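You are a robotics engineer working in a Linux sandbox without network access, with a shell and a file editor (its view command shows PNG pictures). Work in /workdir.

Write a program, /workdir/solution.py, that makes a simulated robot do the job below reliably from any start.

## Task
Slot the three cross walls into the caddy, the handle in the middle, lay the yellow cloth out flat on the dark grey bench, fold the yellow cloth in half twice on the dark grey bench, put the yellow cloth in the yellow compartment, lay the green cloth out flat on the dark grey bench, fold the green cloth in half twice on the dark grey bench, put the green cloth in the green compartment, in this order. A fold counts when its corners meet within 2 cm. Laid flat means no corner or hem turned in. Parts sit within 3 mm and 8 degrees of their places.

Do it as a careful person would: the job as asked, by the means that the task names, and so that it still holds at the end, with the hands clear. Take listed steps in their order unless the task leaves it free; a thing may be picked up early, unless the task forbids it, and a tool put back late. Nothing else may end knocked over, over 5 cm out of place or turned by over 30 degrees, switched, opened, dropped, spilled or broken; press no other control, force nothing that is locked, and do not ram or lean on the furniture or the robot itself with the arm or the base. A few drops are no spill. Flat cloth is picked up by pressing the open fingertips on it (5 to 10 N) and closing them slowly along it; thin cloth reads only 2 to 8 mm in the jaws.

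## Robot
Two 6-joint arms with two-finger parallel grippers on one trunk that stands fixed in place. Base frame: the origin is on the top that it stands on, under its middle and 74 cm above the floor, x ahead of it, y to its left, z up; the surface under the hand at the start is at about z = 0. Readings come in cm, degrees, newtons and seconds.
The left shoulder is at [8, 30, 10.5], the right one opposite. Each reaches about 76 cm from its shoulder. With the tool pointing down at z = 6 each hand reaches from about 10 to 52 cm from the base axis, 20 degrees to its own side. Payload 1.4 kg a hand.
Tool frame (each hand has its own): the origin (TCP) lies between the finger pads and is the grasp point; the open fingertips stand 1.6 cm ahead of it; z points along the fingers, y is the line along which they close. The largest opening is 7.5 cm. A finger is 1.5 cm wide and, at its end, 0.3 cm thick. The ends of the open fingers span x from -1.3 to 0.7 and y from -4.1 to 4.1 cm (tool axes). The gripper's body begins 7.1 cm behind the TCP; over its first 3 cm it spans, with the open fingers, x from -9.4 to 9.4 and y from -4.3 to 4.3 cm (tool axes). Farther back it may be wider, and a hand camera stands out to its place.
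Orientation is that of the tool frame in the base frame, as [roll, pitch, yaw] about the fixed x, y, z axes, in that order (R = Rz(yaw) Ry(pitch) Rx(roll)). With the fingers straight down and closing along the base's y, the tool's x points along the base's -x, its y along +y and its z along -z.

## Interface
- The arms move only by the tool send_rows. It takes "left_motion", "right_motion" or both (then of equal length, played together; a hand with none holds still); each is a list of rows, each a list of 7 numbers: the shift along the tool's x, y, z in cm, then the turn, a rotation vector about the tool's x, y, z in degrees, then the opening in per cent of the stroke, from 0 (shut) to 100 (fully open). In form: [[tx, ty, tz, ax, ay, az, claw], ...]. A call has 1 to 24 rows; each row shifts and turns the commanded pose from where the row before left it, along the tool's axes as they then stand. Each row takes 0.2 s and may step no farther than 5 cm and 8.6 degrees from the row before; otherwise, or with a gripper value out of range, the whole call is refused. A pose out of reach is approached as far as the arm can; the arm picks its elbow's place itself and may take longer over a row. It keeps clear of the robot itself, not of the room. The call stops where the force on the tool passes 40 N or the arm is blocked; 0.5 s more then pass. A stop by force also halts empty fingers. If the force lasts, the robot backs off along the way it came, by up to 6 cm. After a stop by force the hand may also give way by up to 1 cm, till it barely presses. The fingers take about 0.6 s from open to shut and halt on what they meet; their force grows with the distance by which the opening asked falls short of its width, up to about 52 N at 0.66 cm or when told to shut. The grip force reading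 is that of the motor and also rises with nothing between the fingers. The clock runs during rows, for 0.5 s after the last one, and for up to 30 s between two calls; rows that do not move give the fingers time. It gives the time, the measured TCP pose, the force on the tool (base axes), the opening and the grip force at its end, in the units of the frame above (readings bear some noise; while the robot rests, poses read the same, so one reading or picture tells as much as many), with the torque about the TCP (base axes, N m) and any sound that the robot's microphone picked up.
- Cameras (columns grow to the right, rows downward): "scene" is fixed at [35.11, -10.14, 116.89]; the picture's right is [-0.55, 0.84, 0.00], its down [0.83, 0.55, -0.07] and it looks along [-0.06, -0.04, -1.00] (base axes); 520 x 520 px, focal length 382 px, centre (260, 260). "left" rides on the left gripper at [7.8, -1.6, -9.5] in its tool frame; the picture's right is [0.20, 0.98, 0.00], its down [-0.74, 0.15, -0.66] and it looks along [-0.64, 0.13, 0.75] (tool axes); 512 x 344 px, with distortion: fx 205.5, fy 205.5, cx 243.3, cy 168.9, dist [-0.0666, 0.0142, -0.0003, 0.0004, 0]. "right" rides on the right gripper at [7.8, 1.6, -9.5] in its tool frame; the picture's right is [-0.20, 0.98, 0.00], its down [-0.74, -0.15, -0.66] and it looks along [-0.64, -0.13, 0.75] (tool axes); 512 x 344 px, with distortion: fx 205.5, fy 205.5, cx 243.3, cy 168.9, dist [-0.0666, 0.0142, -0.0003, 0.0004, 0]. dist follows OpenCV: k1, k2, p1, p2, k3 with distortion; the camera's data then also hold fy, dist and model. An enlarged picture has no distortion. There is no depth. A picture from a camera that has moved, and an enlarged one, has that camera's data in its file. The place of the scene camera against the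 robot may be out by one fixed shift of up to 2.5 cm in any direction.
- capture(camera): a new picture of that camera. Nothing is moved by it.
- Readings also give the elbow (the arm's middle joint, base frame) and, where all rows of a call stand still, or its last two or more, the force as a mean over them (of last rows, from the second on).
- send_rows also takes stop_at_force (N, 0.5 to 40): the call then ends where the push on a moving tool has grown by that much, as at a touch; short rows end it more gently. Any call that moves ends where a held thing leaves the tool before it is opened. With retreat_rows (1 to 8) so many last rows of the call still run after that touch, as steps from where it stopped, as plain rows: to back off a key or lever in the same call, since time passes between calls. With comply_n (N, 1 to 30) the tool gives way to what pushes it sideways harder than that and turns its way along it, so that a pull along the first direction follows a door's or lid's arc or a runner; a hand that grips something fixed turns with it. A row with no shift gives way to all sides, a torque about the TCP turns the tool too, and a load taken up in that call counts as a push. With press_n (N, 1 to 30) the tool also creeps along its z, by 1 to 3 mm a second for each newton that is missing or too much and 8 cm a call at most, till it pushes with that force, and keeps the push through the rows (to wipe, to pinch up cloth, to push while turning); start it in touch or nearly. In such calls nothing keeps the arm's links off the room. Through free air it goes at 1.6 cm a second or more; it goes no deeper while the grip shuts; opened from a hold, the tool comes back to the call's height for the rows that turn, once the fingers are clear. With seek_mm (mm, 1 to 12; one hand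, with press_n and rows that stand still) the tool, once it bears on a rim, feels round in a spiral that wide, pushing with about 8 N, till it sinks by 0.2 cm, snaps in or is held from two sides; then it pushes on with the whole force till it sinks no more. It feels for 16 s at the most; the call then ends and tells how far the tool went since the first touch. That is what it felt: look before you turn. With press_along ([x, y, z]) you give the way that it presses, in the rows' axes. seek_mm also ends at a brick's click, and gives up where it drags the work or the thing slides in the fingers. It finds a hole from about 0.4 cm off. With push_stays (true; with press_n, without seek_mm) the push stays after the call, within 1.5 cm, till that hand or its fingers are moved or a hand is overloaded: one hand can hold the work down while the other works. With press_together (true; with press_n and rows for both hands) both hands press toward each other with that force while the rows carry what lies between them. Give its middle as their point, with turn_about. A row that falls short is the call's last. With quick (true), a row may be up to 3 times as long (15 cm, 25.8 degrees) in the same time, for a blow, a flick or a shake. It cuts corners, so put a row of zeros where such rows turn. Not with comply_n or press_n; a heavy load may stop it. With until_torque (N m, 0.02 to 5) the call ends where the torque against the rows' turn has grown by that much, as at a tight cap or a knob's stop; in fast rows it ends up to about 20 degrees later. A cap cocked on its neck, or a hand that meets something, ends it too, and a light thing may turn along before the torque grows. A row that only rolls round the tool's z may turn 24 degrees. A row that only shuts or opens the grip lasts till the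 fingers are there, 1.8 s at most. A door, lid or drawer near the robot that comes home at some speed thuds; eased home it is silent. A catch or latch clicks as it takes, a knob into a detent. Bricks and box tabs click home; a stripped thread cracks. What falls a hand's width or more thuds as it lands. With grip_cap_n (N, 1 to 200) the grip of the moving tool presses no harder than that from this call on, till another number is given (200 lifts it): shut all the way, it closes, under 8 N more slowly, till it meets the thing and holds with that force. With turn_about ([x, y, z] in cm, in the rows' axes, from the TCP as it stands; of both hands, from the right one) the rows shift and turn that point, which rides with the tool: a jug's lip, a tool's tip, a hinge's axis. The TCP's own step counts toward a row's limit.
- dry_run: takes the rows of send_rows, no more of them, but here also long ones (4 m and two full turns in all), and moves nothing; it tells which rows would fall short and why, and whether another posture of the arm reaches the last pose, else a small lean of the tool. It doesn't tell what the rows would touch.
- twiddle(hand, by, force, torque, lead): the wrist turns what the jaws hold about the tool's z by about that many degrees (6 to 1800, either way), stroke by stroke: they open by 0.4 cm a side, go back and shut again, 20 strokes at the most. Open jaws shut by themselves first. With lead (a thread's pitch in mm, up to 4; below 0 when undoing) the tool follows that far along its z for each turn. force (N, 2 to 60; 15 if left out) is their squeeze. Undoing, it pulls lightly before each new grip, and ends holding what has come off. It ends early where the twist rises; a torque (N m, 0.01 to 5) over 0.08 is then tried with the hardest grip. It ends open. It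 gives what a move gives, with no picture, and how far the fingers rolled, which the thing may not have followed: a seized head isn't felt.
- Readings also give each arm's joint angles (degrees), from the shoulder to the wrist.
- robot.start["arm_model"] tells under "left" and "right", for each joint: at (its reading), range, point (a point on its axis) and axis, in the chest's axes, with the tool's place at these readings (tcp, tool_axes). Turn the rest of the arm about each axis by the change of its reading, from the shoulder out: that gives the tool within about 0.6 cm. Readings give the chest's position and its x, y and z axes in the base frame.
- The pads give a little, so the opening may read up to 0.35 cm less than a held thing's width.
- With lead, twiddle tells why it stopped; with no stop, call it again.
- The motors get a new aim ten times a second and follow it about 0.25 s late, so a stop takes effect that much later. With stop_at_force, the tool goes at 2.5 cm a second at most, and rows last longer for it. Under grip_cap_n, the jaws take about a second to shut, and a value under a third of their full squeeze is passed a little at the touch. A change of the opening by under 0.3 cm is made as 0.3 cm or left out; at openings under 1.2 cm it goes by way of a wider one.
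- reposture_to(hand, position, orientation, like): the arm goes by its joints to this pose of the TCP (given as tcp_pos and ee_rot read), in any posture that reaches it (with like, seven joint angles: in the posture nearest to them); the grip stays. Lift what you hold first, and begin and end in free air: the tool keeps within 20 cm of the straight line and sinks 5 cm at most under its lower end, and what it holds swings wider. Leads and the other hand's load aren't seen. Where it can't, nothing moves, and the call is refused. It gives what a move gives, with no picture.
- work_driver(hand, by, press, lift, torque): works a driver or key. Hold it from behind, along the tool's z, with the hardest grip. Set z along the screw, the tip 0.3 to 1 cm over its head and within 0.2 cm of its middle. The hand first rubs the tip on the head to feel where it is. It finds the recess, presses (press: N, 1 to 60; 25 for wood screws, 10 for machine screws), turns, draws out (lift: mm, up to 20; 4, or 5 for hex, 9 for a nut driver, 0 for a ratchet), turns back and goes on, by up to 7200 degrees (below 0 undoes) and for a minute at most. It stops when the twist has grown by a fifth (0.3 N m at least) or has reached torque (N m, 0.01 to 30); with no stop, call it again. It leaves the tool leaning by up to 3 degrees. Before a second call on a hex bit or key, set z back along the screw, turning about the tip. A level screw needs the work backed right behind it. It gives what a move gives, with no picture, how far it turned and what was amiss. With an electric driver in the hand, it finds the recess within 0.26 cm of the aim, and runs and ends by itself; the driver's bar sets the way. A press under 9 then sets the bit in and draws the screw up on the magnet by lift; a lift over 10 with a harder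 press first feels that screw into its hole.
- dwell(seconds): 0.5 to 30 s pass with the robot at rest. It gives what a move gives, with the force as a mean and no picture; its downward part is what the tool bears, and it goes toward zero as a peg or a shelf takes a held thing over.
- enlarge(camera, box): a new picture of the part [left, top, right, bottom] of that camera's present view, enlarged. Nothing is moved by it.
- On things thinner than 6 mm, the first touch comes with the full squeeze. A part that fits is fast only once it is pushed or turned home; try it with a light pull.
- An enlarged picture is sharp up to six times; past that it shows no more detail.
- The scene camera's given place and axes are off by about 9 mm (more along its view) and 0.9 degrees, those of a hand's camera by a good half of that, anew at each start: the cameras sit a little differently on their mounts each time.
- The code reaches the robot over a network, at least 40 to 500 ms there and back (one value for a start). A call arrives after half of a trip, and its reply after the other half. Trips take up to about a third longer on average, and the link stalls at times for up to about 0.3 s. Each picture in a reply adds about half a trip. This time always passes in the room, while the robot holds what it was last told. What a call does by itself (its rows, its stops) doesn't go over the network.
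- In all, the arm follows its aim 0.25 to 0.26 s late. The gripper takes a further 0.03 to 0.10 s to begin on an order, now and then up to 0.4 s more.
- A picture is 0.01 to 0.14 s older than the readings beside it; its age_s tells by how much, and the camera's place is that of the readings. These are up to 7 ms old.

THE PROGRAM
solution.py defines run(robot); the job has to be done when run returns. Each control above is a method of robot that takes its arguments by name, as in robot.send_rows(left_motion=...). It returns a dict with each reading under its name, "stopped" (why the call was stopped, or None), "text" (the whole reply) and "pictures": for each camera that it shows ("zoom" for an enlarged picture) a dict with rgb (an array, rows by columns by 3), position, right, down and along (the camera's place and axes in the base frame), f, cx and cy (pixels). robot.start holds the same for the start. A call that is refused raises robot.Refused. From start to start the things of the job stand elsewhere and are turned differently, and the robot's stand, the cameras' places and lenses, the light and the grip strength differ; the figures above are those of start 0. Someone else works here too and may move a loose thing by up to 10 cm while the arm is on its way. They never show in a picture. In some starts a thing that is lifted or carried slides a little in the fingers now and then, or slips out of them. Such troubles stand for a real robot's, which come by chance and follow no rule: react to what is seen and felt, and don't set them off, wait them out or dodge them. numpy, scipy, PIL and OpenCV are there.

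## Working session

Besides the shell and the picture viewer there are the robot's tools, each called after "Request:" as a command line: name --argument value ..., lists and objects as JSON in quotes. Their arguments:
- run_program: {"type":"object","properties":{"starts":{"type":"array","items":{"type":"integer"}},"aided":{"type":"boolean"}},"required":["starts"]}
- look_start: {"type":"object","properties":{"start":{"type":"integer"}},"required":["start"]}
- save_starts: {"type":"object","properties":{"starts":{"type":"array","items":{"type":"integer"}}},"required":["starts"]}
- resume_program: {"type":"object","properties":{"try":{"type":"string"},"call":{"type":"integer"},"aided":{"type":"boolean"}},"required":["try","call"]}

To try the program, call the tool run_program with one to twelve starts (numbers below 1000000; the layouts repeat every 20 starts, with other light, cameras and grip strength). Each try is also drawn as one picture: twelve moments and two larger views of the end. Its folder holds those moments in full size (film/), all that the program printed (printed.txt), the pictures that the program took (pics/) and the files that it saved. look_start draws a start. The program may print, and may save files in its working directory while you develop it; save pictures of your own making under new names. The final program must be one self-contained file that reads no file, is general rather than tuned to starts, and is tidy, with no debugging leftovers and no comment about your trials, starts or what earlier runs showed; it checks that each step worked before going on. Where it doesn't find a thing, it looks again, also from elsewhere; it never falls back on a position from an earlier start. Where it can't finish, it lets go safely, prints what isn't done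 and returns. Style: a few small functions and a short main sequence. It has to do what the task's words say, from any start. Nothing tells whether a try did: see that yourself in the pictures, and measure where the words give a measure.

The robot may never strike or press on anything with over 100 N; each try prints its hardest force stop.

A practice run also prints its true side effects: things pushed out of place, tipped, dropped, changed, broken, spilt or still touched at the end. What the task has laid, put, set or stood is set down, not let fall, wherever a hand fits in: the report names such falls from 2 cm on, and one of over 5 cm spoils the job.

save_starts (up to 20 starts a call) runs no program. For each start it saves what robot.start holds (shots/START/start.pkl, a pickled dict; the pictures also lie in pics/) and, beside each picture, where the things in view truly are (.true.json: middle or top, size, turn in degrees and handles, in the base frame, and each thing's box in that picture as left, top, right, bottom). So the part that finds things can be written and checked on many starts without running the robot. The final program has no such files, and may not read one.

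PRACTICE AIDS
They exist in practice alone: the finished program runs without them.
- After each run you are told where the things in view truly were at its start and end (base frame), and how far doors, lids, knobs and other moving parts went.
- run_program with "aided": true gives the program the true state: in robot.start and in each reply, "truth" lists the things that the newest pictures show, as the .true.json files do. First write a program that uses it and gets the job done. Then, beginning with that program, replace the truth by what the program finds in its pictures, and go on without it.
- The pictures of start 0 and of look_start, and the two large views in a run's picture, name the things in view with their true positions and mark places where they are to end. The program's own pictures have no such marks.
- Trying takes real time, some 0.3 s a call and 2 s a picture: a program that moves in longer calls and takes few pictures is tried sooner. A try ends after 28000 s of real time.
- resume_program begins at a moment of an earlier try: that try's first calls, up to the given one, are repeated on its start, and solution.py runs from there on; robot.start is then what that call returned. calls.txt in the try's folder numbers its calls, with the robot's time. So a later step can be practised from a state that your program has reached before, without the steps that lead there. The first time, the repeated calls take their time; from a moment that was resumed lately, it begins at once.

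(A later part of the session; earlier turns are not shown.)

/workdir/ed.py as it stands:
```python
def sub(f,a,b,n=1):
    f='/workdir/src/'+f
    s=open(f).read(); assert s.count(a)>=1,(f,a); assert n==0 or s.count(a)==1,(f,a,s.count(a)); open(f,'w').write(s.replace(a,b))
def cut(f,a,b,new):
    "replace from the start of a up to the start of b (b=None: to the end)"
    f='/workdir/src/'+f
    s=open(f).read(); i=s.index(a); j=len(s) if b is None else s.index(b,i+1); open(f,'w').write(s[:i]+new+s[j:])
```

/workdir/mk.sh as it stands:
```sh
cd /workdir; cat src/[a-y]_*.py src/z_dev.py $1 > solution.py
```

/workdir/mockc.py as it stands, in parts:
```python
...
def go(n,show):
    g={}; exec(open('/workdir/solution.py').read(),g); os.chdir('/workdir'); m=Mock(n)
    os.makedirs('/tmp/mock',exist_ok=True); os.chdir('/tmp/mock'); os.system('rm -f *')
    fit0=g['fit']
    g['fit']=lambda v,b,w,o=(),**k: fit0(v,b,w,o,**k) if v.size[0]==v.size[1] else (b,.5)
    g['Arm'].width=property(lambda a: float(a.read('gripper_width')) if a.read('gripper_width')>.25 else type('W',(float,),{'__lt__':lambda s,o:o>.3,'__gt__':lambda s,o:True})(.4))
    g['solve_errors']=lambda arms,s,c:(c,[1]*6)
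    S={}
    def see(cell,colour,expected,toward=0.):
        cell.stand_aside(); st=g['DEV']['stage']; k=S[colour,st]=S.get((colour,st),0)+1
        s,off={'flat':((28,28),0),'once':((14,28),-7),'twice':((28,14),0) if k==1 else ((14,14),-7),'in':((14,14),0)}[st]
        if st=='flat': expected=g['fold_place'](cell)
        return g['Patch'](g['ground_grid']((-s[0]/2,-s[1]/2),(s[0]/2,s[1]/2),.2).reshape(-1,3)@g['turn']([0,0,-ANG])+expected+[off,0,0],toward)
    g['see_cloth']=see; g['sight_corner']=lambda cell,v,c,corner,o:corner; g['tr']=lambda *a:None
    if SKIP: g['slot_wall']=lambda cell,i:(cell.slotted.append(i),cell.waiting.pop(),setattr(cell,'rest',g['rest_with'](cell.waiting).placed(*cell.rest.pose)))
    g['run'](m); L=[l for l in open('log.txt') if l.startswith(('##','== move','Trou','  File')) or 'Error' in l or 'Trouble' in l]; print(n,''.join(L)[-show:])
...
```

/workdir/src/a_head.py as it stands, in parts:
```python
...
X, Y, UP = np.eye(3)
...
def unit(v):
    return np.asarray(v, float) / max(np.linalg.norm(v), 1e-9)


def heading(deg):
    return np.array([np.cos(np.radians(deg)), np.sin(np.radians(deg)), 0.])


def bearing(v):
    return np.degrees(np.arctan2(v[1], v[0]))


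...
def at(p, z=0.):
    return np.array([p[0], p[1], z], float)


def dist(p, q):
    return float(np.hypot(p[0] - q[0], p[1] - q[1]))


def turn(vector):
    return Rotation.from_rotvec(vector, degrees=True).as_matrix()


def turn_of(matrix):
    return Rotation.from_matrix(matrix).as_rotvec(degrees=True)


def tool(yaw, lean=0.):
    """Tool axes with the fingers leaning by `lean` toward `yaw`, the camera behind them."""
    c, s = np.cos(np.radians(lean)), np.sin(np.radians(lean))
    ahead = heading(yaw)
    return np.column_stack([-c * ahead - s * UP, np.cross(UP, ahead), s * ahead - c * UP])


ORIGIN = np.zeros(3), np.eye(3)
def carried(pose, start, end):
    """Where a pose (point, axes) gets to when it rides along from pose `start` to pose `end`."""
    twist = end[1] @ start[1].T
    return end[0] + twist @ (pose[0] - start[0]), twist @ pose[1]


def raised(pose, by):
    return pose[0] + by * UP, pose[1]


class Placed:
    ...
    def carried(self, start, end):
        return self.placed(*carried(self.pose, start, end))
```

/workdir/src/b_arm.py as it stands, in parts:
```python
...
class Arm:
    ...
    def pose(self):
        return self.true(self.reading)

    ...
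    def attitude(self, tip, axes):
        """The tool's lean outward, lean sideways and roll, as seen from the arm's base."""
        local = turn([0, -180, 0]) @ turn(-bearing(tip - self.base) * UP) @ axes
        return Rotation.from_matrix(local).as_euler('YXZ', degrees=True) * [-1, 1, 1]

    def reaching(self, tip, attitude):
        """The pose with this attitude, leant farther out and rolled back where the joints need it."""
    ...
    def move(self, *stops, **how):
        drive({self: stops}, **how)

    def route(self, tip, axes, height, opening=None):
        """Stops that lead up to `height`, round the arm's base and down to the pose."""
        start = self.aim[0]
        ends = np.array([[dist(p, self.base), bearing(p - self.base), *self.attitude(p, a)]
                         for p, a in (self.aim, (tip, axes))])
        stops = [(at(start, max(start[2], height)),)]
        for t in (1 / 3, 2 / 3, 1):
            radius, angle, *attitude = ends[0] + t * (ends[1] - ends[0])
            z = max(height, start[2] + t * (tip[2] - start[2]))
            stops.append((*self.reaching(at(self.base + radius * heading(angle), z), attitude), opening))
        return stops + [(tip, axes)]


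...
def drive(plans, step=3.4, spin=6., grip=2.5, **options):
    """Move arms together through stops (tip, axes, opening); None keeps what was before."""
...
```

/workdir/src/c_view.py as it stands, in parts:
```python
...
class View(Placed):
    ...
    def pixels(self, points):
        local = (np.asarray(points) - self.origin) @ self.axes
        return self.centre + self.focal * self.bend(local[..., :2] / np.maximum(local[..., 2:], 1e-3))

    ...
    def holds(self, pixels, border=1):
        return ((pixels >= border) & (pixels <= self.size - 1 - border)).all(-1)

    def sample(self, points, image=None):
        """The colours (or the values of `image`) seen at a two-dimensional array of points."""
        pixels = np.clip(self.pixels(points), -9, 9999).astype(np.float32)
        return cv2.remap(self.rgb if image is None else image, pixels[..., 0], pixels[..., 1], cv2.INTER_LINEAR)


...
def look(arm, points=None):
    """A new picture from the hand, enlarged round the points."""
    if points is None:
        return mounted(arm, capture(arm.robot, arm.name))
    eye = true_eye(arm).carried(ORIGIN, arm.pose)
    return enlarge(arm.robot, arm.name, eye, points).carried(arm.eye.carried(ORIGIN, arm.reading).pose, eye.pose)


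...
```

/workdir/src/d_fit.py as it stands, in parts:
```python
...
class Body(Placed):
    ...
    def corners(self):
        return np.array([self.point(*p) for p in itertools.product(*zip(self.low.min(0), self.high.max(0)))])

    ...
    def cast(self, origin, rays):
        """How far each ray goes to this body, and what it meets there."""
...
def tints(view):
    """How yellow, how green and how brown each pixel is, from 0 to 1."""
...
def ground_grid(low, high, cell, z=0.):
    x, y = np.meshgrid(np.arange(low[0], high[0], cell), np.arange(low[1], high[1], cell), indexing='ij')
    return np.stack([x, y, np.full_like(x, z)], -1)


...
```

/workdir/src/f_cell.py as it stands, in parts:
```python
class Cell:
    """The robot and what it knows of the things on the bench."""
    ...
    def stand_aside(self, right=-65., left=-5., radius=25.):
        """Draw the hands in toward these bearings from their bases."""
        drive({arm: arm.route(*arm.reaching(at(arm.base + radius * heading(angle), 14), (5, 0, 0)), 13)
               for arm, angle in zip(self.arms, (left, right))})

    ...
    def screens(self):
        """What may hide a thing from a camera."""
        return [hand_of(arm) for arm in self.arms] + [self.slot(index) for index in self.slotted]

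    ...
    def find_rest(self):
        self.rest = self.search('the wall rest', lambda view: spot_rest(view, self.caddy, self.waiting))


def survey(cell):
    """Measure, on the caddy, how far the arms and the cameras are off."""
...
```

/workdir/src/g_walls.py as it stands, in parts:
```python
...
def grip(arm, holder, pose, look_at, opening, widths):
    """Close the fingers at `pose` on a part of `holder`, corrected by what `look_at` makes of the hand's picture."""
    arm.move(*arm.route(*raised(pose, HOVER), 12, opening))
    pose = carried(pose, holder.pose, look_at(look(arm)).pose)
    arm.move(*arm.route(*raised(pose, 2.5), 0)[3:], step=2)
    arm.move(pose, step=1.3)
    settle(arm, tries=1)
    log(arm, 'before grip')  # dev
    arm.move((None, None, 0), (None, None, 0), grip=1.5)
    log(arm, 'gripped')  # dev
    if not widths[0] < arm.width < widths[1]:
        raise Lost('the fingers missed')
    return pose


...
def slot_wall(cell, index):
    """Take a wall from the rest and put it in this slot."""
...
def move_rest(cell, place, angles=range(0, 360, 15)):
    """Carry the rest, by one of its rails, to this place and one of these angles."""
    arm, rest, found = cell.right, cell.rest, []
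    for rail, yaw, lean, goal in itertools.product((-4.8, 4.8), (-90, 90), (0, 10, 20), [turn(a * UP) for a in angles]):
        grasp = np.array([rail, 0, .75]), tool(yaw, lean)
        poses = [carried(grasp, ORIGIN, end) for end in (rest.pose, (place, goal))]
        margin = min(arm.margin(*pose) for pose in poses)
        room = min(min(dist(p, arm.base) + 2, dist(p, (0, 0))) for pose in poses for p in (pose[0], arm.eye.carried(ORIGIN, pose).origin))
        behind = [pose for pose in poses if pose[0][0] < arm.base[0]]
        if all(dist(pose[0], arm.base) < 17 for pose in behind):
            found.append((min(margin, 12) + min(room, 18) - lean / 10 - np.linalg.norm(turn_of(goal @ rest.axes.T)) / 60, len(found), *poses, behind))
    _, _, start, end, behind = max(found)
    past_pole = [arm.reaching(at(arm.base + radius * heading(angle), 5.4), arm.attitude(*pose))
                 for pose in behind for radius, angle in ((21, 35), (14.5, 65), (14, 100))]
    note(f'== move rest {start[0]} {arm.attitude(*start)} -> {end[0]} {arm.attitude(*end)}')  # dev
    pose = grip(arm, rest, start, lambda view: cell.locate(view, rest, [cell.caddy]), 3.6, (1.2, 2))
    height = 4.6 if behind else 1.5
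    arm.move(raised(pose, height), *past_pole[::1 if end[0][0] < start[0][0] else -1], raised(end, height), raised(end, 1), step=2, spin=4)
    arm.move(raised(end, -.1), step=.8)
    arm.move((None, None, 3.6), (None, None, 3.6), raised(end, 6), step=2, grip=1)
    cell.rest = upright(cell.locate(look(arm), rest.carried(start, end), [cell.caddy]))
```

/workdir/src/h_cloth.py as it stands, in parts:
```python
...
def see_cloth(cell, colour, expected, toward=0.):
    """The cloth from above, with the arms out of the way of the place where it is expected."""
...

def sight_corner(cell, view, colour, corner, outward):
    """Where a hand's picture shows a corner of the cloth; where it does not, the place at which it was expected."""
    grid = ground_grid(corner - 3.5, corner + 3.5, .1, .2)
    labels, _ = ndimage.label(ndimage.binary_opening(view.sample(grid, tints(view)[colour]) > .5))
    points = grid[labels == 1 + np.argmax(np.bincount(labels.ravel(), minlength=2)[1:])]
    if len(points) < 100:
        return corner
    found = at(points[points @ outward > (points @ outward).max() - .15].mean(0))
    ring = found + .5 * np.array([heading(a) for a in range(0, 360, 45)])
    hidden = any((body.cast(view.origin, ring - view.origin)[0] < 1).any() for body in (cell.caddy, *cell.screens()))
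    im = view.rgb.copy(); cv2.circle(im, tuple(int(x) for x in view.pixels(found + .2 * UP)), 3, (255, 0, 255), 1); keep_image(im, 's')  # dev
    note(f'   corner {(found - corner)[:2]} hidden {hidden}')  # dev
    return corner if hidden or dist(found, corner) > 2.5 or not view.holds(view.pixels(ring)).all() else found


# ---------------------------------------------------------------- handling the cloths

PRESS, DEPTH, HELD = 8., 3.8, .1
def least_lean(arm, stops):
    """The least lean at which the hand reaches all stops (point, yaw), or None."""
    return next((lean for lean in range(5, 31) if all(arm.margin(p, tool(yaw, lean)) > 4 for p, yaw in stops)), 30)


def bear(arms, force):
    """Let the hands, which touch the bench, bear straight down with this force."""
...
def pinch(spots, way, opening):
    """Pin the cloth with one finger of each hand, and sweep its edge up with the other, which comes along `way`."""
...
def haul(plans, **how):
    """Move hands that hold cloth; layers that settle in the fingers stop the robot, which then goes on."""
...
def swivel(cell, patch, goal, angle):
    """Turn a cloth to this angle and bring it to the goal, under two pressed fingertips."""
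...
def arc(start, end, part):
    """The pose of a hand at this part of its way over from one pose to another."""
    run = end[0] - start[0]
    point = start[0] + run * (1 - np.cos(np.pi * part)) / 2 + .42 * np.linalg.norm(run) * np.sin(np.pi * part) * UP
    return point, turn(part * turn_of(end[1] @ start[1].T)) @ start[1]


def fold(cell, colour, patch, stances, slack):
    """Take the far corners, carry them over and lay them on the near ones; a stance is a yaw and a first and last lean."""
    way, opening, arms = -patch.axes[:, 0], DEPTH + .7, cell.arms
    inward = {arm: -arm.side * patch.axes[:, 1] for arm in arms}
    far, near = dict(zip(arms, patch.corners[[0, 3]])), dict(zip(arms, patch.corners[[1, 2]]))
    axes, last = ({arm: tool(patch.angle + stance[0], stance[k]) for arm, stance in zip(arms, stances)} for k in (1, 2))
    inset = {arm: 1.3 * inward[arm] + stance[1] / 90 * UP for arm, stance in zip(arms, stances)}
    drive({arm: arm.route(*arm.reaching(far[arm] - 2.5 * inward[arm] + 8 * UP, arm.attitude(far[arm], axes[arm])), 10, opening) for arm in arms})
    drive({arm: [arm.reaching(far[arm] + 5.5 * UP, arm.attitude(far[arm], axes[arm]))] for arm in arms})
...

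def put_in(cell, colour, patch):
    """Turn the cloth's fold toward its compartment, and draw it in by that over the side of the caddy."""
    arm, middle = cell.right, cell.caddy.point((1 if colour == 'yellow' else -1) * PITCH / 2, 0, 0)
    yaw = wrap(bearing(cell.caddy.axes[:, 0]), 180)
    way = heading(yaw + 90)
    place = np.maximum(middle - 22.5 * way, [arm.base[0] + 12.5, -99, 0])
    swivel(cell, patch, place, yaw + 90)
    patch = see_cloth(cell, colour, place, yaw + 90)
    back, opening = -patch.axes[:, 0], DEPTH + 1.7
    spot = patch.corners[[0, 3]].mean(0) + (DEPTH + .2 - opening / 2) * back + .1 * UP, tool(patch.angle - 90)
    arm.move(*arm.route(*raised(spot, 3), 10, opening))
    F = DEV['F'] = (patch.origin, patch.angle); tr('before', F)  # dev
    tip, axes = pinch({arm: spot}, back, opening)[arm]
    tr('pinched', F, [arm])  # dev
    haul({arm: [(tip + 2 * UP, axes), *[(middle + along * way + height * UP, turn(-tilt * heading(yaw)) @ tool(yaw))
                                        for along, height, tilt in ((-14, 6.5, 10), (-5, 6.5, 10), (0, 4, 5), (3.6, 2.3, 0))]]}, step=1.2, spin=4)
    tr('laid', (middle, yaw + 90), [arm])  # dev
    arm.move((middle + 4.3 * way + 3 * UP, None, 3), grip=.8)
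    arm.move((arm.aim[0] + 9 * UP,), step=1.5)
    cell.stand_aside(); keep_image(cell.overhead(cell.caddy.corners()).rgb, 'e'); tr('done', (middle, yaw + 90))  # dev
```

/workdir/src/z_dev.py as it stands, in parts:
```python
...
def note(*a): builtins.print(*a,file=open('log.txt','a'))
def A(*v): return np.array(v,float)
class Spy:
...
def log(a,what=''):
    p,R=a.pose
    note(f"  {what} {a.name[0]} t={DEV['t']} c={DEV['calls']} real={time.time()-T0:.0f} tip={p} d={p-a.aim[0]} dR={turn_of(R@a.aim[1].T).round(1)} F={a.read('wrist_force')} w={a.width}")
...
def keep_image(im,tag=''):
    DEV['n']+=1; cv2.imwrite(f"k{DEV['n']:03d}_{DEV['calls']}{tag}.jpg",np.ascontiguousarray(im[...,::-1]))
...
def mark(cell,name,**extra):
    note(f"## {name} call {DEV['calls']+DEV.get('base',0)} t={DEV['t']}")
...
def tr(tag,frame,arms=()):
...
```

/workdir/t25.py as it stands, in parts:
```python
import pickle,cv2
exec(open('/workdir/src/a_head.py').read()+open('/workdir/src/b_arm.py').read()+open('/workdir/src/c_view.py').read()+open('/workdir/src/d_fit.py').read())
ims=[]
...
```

Request:
run_program --starts '[1]' --aided true

```text
start 1: the program ran to its end; ended at 19 s after 115 calls; force stops 0; side effects: none; picture: runs/050_start1/film.png
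truly, at the start (base frame, cm): end wall middle [19.2, -18.5, 2.3], turned 155.0 degrees; handle wall middle [20.5, -15.6, 3.6], turned 155.0 degrees; end wall middle [21.9, -12.7, 2.3], turned 155.0 degrees; yellow cloth middle [38.9, -61.6, 0.0], its own corners [[54.2, -75.4, 0.1], [52.8, -47.3, 0.1], [24.5, -48.3, 0.1], [25.8, -76.4, 0.1]], 100% lying open; dark grey bench top [18.5, -29.0, 0.0], turned 90.0 degrees; yellow compartment top [40.4, 5.5, 0.5], turned 90.0 degrees; green cloth middle [13.1, -65.6, 0.1], its own corners [[29.8, -77.7, 0.1], [25.4, -49.9, 0.2], [-2.7, -53.9, 0.1], [1.7, -81.7, 0.1]], 100% lying open; green compartment top [21.6, 5.5, 0.5], turned 90.0 degrees; wall rest middle [20.5, -15.6, 0.8], turned 65.0 degrees; cloth caddy middle [31.0, 5.5, 2.0], turned 90.0 degrees
truly, at the end (base frame, cm): end wall middle [19.2, -18.5, 2.3], turned 155.0 degrees; handle wall middle [20.5, -15.6, 3.6], turned 155.0 degrees; end wall middle [21.9, -12.7, 2.3], turned 155.0 degrees; yellow cloth middle [38.9, -61.6, 0.0], its own corners [[54.2, -75.4, 0.1], [52.8, -47.3, 0.1], [24.5, -48.3, 0.1], [25.8, -76.4, 0.1]], 100% lying open; dark grey bench top [18.5, -29.0, 0.0], turned 90.0 degrees; yellow compartment top [40.4, 5.5, 0.5], turned 90.0 degrees; green cloth middle [13.1, -65.6, 0.1], its own corners [[29.8, -77.7, 0.1], [25.4, -49.9, 0.2], [-2.7, -53.9, 0.1], [1.7, -81.7, 0.1]], 100% lying open; green compartment top [21.6, 5.5, 0.5], turned 90.0 degrees; wall rest middle [20.5, -15.6, 0.8], turned 65.0 degrees; cloth caddy middle [31.0, 5.5, 2.0], turned 90.0 degrees
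```

```bash
cd /workdir && cat runs/050*/log.txt | cut -c1-400
```

```text
right hand would fall short: row 10 (row 10: the arm would meet the robot's body; short by 0.8 cm and 0.0 degrees; no clear posture reaches the last pose from here; it does with the tool turned by [-10.0, 11.0, 0.0] degrees about the base axes)
1 50 b0:10/- b65:10/- b80:13/- b100:15/19 b130:13/-
1 70 b0:12/- b65:13/- b80:15/- b100:16/21 b130:17/17
1 90 b0:12/- b65:15/- b80:16/- b100:pre/pre b130:pre/pre
1 110 b0:13/- b65:15/- b80:16/- b100:pre/pre b130:pre/pre
1 -70 b0:12/- b65:15/- b80:16/24 b100:15/19 b130:T/-
1 -90 b0:12/- b65:15/- b80:16/20 b100:pre/pre b130:T/T
5.4 50 b0:10/- b65:10/- b80:13/- b100:14/22 b130:12/-
5.4 70 b0:11/- b65:12/- b80:14/- b100:15/23 b130:12/-
5.4 90 b0:12/- b65:14/- b80:15/- b100:15/23 b130:12/21
5.4 110 b0:12/- b65:14/- b80:15/- b100:14/24 b130:12/-
5.4 -70 b0:11/- b65:14/- b80:15/- b100:14/19 b130:T/-
5.4 -90 b0:11/- b65:14/- b80:15/- b100:15/21 b130:T/T
```

```bash
cd /workdir && PYTHONPATH=. python3 - <<'E'
from ed import *
sub('b_arm.py','''        for t in (1 / 3, 2 / 3, 1):
''','''        for t in np.linspace(0, 1, max(4, int(np.ptp(ends[:, 1]) / 20)))[1:]:
''')
sub('g_walls.py','0)[3:], step=2)','0)[-2:], step=2)')
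cut('g_walls.py','        behind = [pose for','    note(f\'== move rest','''        found.append((min(margin, 8) + min(room, 16) - lean / 10 - np.linalg.norm(turn_of(goal @ rest.axes.T)) / 90, len(found), *poses))
    _, _, start, end = max(found)
''')
cut('g_walls.py','    height = 4.6 if','    arm.move(raised(end, -.1)','''    arm.move(*arm.route(*raised(end, 1), 3.3), step=2, spin=4)
''')
cut('h_cloth.py','def sight_corner','# ---------------------------------------------------------------- handling','''def sight_hem(cell, view, colour, corner, outward, inward, inset):
    """The point of the hem at `inset` from this corner, as a hand's picture shows it; if it does not, as expected."""
    expected = corner + inset * inward
    grid = ground_grid(np.minimum(corner, expected) - 3.5, np.maximum(corner, expected) + 3.5, .1, .2)
    labels, _ = ndimage.label(ndimage.binary_opening(view.sample(grid, tints(view)[colour]) > .5))
    points = grid[labels == 1 + np.argmax(np.bincount(labels.ravel(), minlength=2)[1:])] * [1, 1, 0]
    if len(points) < 100:
        return expected
    reach = points @ unit(outward - inward)
    tip = points[reach > reach.max() - .15].mean(0)
    band = points[abs((points - tip) @ inward - inset) < .5]
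    found = tip + inset * inward + max((band - tip) @ outward, default=9) * outward
    ring = np.array([p + .5 * heading(a) for p in (tip, found) for a in range(0, 360, 45)])
    hidden = any((body.cast(view.origin, ring - view.origin)[0] < 1).any() for body in (cell.caddy, *cell.screens()))
    im = view.rgb.copy(); [cv2.circle(im, tuple(int(x) for x in view.pixels(p + .2 * UP)), 3, (255, 0, 255), 1) for p in (tip, found)]; keep_image(im, 's')  # dev
    note(f'   hem {(found - expected)[:2]} hidden {hidden}')  # dev
    return expected if hidden or dist(found, expected) > 2.5 or not view.holds(view.pixels(ring)).all() else found


''')
cut('h_cloth.py','def fold(cell','def put_in','''def fold(cell, colour, patch, stances):
    """Take the far hem, carry it over and lay it on the near one. A stance is an inset, a yaw and a first and last lean."""
    way, opening, arms, par = -patch.axes[:, 0], DEPTH + .7, list(stances), DEV['par']
    inward = {arm: -arm.side * patch.axes[:, 1] for arm in arms}
    far, near = dict(zip(cell.arms, patch.corners[[0, 3]])), dict(zip(cell.arms, patch.corners[[1, 2]]))
    axes, last = ({arm: tool(patch.angle + stance[1], stance[k]) for arm, stance in stances.items()} for k in (2, 3))

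    def hem(arm, corner, outward):
        return sight_hem(cell, look(arm), colour, corner, outward, inward[arm], stances[arm][0]) + stances[arm][2] / 90 * UP

    drive({arm: arm.route(*arm.reaching(far[arm] - 2.5 * inward[arm] + 8 * UP, arm.attitude(far[arm], axes[arm])), 10, opening) for arm in arms})
    drive({arm: [arm.reaching(far[arm] + (stances[arm][0] - 1.3) * inward[arm] + 5.5 * UP, arm.attitude(far[arm], axes[arm]))] for arm in arms})
    starts = {arm: hem(arm, far[arm], -way) for arm in arms}
    F = DEV['F'] = (patch.origin, patch.angle); tr('before', F); note('  stances', list(stances.values()))  # dev
    held = pinch({arm: (starts[arm] + (DEPTH - opening / 2) * way, axes[arm]) for arm in arms}, way, opening)
    tr('pinched', F, arms)  # dev

    def landing(hems):
        ends = {arm: hems[arm] - (DEPTH + .4) * way + par['low'] * UP for arm in arms}
        if len(arms) > 1:
            spread = (dist(*ends.values()) - dist(*[pose[0] for pose in held.values()])) / 2
            ends = {arm: end + spread * inward[arm] * (1 if patch.size[1] > 20 else 1 + arm.side) for arm, end in ends.items()}
        return {arm: (end, turn(par['tilt'] * np.cross(UP, way)) @ last[arm]) for arm, end in ends.items()}

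    near = {arm: corner - way for arm, corner in near.items()}
    ends = landing({arm: near[arm] + stances[arm][0] * inward[arm] for arm in arms})
    haul({arm: [arc(held[arm], ends[arm], part) for part in (.14, .28, .4, .5, .6, .74)] for arm in arms}, step=1.2)
    ends = landing({arm: hem(arm, near[arm], way) for arm in arms})
    tr('over', F)  # dev
    haul({arm: [arc(held[arm], ends[arm], part) for part in (.87, 1)] for arm in arms}, step=1.)
    tr('down', F, arms)  # dev
    ends = {arm: end[0] - par['low'] * UP for arm, end in ends.items()}
    drive({arm: [(ends[arm] - par['back'] * (opening / 2 - .1) * way + max(par['low'], 1) * UP, last[arm], opening)] for arm in arms}, grip=par['grip'])
    tr('opened', F, arms)  # dev
    drive({arm: [(ends[arm] + 2.5 * way + 1.2 * UP,), (ends[arm] + 4.2 * way + .6 * UP, None, 1.5)] for arm in arms}, step=.6, grip=.7)
    tr('swept', F)  # dev
    drive({arm: [(ends[arm] + 4.2 * way - .1 * UP,)] for arm in arms}, step=.3)
    bear(arms, 4)
    for arm in arms: log(arm, 'stroked')  # dev
    bear(arms, 0)
    drive({arm: [(arm.aim[0] + 5 * UP,), (ends[arm] - 6 * way - 3 * inward[arm] + 11 * UP,)] for arm in arms}, step=2)
    patch = see_cloth(cell, colour, patch.origin)
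    tr('done', F)  # dev
    return patch


def fold_once(cell, colour, patch):
    lean = least_lean(cell.left, [(patch.corners[0] + patch.axes @ [-1.5, -1.3, 2], patch.angle - 90)])
    return fold(cell, colour, patch, {cell.left: (DEV['par']['inset'], -90, lean + 2, 10), cell.right: (DEV['par']['inset'], -90, 5, 5)})


def fold_twice(cell, colour, patch):
    place = at([cell.right.base[0] + 26, cell.caddy.origin[1] - 22.5])
    for _ in range(3):
        swivel(cell, patch, place, 90 * (patch.size[1] > patch.size[0]))
        patch = see_cloth(cell, colour, place)
        if abs(patch.angle) < 8 and dist(patch.origin, place) < 2:
            break
    inset = DEV['par']['inset']
    return fold(cell, colour, patch, {cell.right: (inset, 90, 5, 5)} if inset > 3 else {cell.left: (1., -90, 28, 28), cell.right: (inset, 90, 32, 32)})


''')
E
cat > e20.py <<'E'
def run(robot):
    cell=DEV['cell']=Cell(Spy(robot))
    rng=np.random.default_rng(int(robot.start['pictures']['scene']['rgb'].astype(int).sum()))
    pick=lambda *v: v[rng.integers(len(v))]
    try:
        survey(cell); cell.find_rest()
        for index in (0,1,-1): mark(cell,f'wall{index}'); slot_wall(cell,index)
        cell.home=cell.rest.pose; mark(cell,'rest')
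        move_rest(cell,A(-10.5,-39,0))
        for colour in ('yellow','green'):
            DEV['colour']=colour; mark(cell,colour); p=None
            for stage,f in (('flat',lay_flat),('once',fold_once),('twice',fold_twice),('in',put_in)):
                DEV['par']=dict(low=pick(.8,.8,1.8),tilt=pick(0,-12),back=pick(1,1,0),grip=pick(.6,2.5),inset=pick(1.5,2.5) if stage=='once' else pick(2.4,5,7)); note('PAR',stage,DEV['par'])
                DEV['stage']=stage; p=f(cell,colour,*([p] if p else [])); mark(cell,colour+stage,p=p)
        move_rest(cell,at(cell.home[0]),[bearing(cell.home[1][:,0])]); cell.stand_aside()
    except Exception: note(traceback.format_exc())
E
sed -i "s/g\['sight_corner'\]=lambda cell,v,c,corner,o:corner/g['sight_hem']=lambda cell,v,c,corner,o,i,s:corner+i*s/" mockc.py
bash mk.sh e20.py; for s in 0 1 2 4 5 7; do ANG=$((s-3)) python3 mockc.py 3000 $s 2>&1 | grep -v "^##" | tail -4 | cut -c1-200; done
```

```text
0 ## wall0 call 14 t=16.4
== move rest [ 31.56 -16.72   0.75] [ -0.     0.   -47.09] -> [-12.9  -43.16   0.75] [  -0.      0.   -115.16]
== move rest [-12.9  -43.16   0.75] [  -0.      0.   -115.16] -> [ 31.56 -16.72   0.75] [ -0.     0.   -47.09]

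1 ## wall0 call 14 t=17.6
== move rest [ 24.07 -17.39   0.75] [ -0.     0.   -31.06] -> [-12.9  -43.16   0.75] [  -0.      0.   -115.16]
== move rest [-12.9  -43.16   0.75] [  -0.      0.   -115.16] -> [ 24.07 -17.39   0.75] [ -0.     0.   -31.06]

2 ## wall0 call 14 t=17.2
== move rest [ 36.06 -25.47   0.75] [ -0.     0.   -58.67] -> [-12.9  -43.16   0.75] [  -0.      0.   -115.16]
== move rest [-12.9  -43.16   0.75] [  -0.      0.   -115.16] -> [ 36.06 -25.47   0.75] [ -0.     0.   -58.67]

4 ## wall0 call 14 t=16.4
== move rest [ 26.66 -22.6    0.75] [-0.    0.   72.76] -> [ -6.34 -36.6    0.75] [ -0.     0.   -91.87]
== move rest [ -6.34 -36.6    0.75] [ -0.     0.   -91.87] -> [ 26.66 -22.6    0.75] [-0.    0.   72.76]

5 ## wall0 call 14 t=17.8
== move rest [ 34.5  -16.47   0.75] [-0.   0.  78.7] -> [ -6.34 -36.6    0.75] [ -0.     0.   -91.87]
== move rest [ -6.34 -36.6    0.75] [ -0.     0.   -91.87] -> [ 34.5  -16.47   0.75] [-0.   0.  78.7]

7 ## wall0 call 14 t=16.4
== move rest [ 28.71 -11.25   0.75] [-0.    0.   94.81] -> [ -6.34 -36.6    0.75] [ -0.     0.   -91.87]
== move rest [ -6.34 -36.6    0.75] [ -0.     0.   -91.87] -> [ 28.71 -11.25   0.75] [-0.    0.   94.81]
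```

```bash
cd /workdir && PYTHONPATH=. python3 - <<'E'
from ed import *
cut('g_walls.py','        room = min(min(dist(p, arm.base) + 2','    _, _, start, end = max(found)','''        room = min(min(dist(pose[0], arm.base) - 6, dist(arm.eye.carried(ORIGIN, pose).origin, arm.base)) for pose in poses)
        rolls = [arm.attitude(*pose)[2] for pose in poses]
        found.append((min(margin, 6) + min(room, 14) - lean / 10 - np.ptp(rolls) / 90, len(found), *poses))
''')
E
bash mk.sh e20.py; for s in 0 1 4 5 7 9; do ANG=$((s-3)) python3 mockc.py 3000 $s 2>&1 | grep -v "##" | tail -4 | cut -c1-200; done
```

```text
== move rest [ 31.56 -16.72   0.75] [ -0.     0.   -47.09] -> [-13.89 -42.39   0.75] [  -0.      0.   -103.08]
== move rest [-13.89 -42.39   0.75] [  -0.      0.   -103.08] -> [ 31.56 -16.72   0.75] [ -0.     0.   -47.09]

== move rest [ 24.07 -17.39   0.75] [ -0.     0.   -31.06] -> [-13.89 -42.39   0.75] [  -0.      0.   -103.08]
== move rest [-13.89 -42.39   0.75] [  -0.      0.   -103.08] -> [ 24.07 -17.39   0.75] [ -0.     0.   -31.06]

== move rest [ 26.66 -22.6    0.75] [  -0.      0.   -107.24] -> [-13.89 -42.39   0.75] [  -0.      0.   -103.08]
== move rest [-13.89 -42.39   0.75] [  -0.      0.   -103.08] -> [ 26.66 -22.6    0.75] [  -0.      0.   -107.24]

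== move rest [ 34.5  -16.47   0.75] [  -0.     0.  -101.3] -> [-13.89 -42.39   0.75] [  -0.      0.   -103.08]
== move rest [-13.89 -42.39   0.75] [  -0.      0.   -103.08] -> [ 34.5  -16.47   0.75] [  -0.     0.  -101.3]

== move rest [ 28.71 -11.25   0.75] [ -0.     0.   -85.19] -> [-13.89 -42.39   0.75] [  -0.      0.   -103.08]
== move rest [-13.89 -42.39   0.75] [  -0.      0.   -103.08] -> [ 28.71 -11.25   0.75] [ -0.     0.   -85.19]

== move rest [ 29.16 -14.48   0.75] [ -0.     0.   -60.92] -> [-13.89 -42.39   0.75] [  -0.      0.   -103.08]
== move rest [-13.89 -42.39   0.75] [  -0.      0.   -103.08] -> [ 29.16 -14.48   0.75] [ -0.     0.   -60.92]
```

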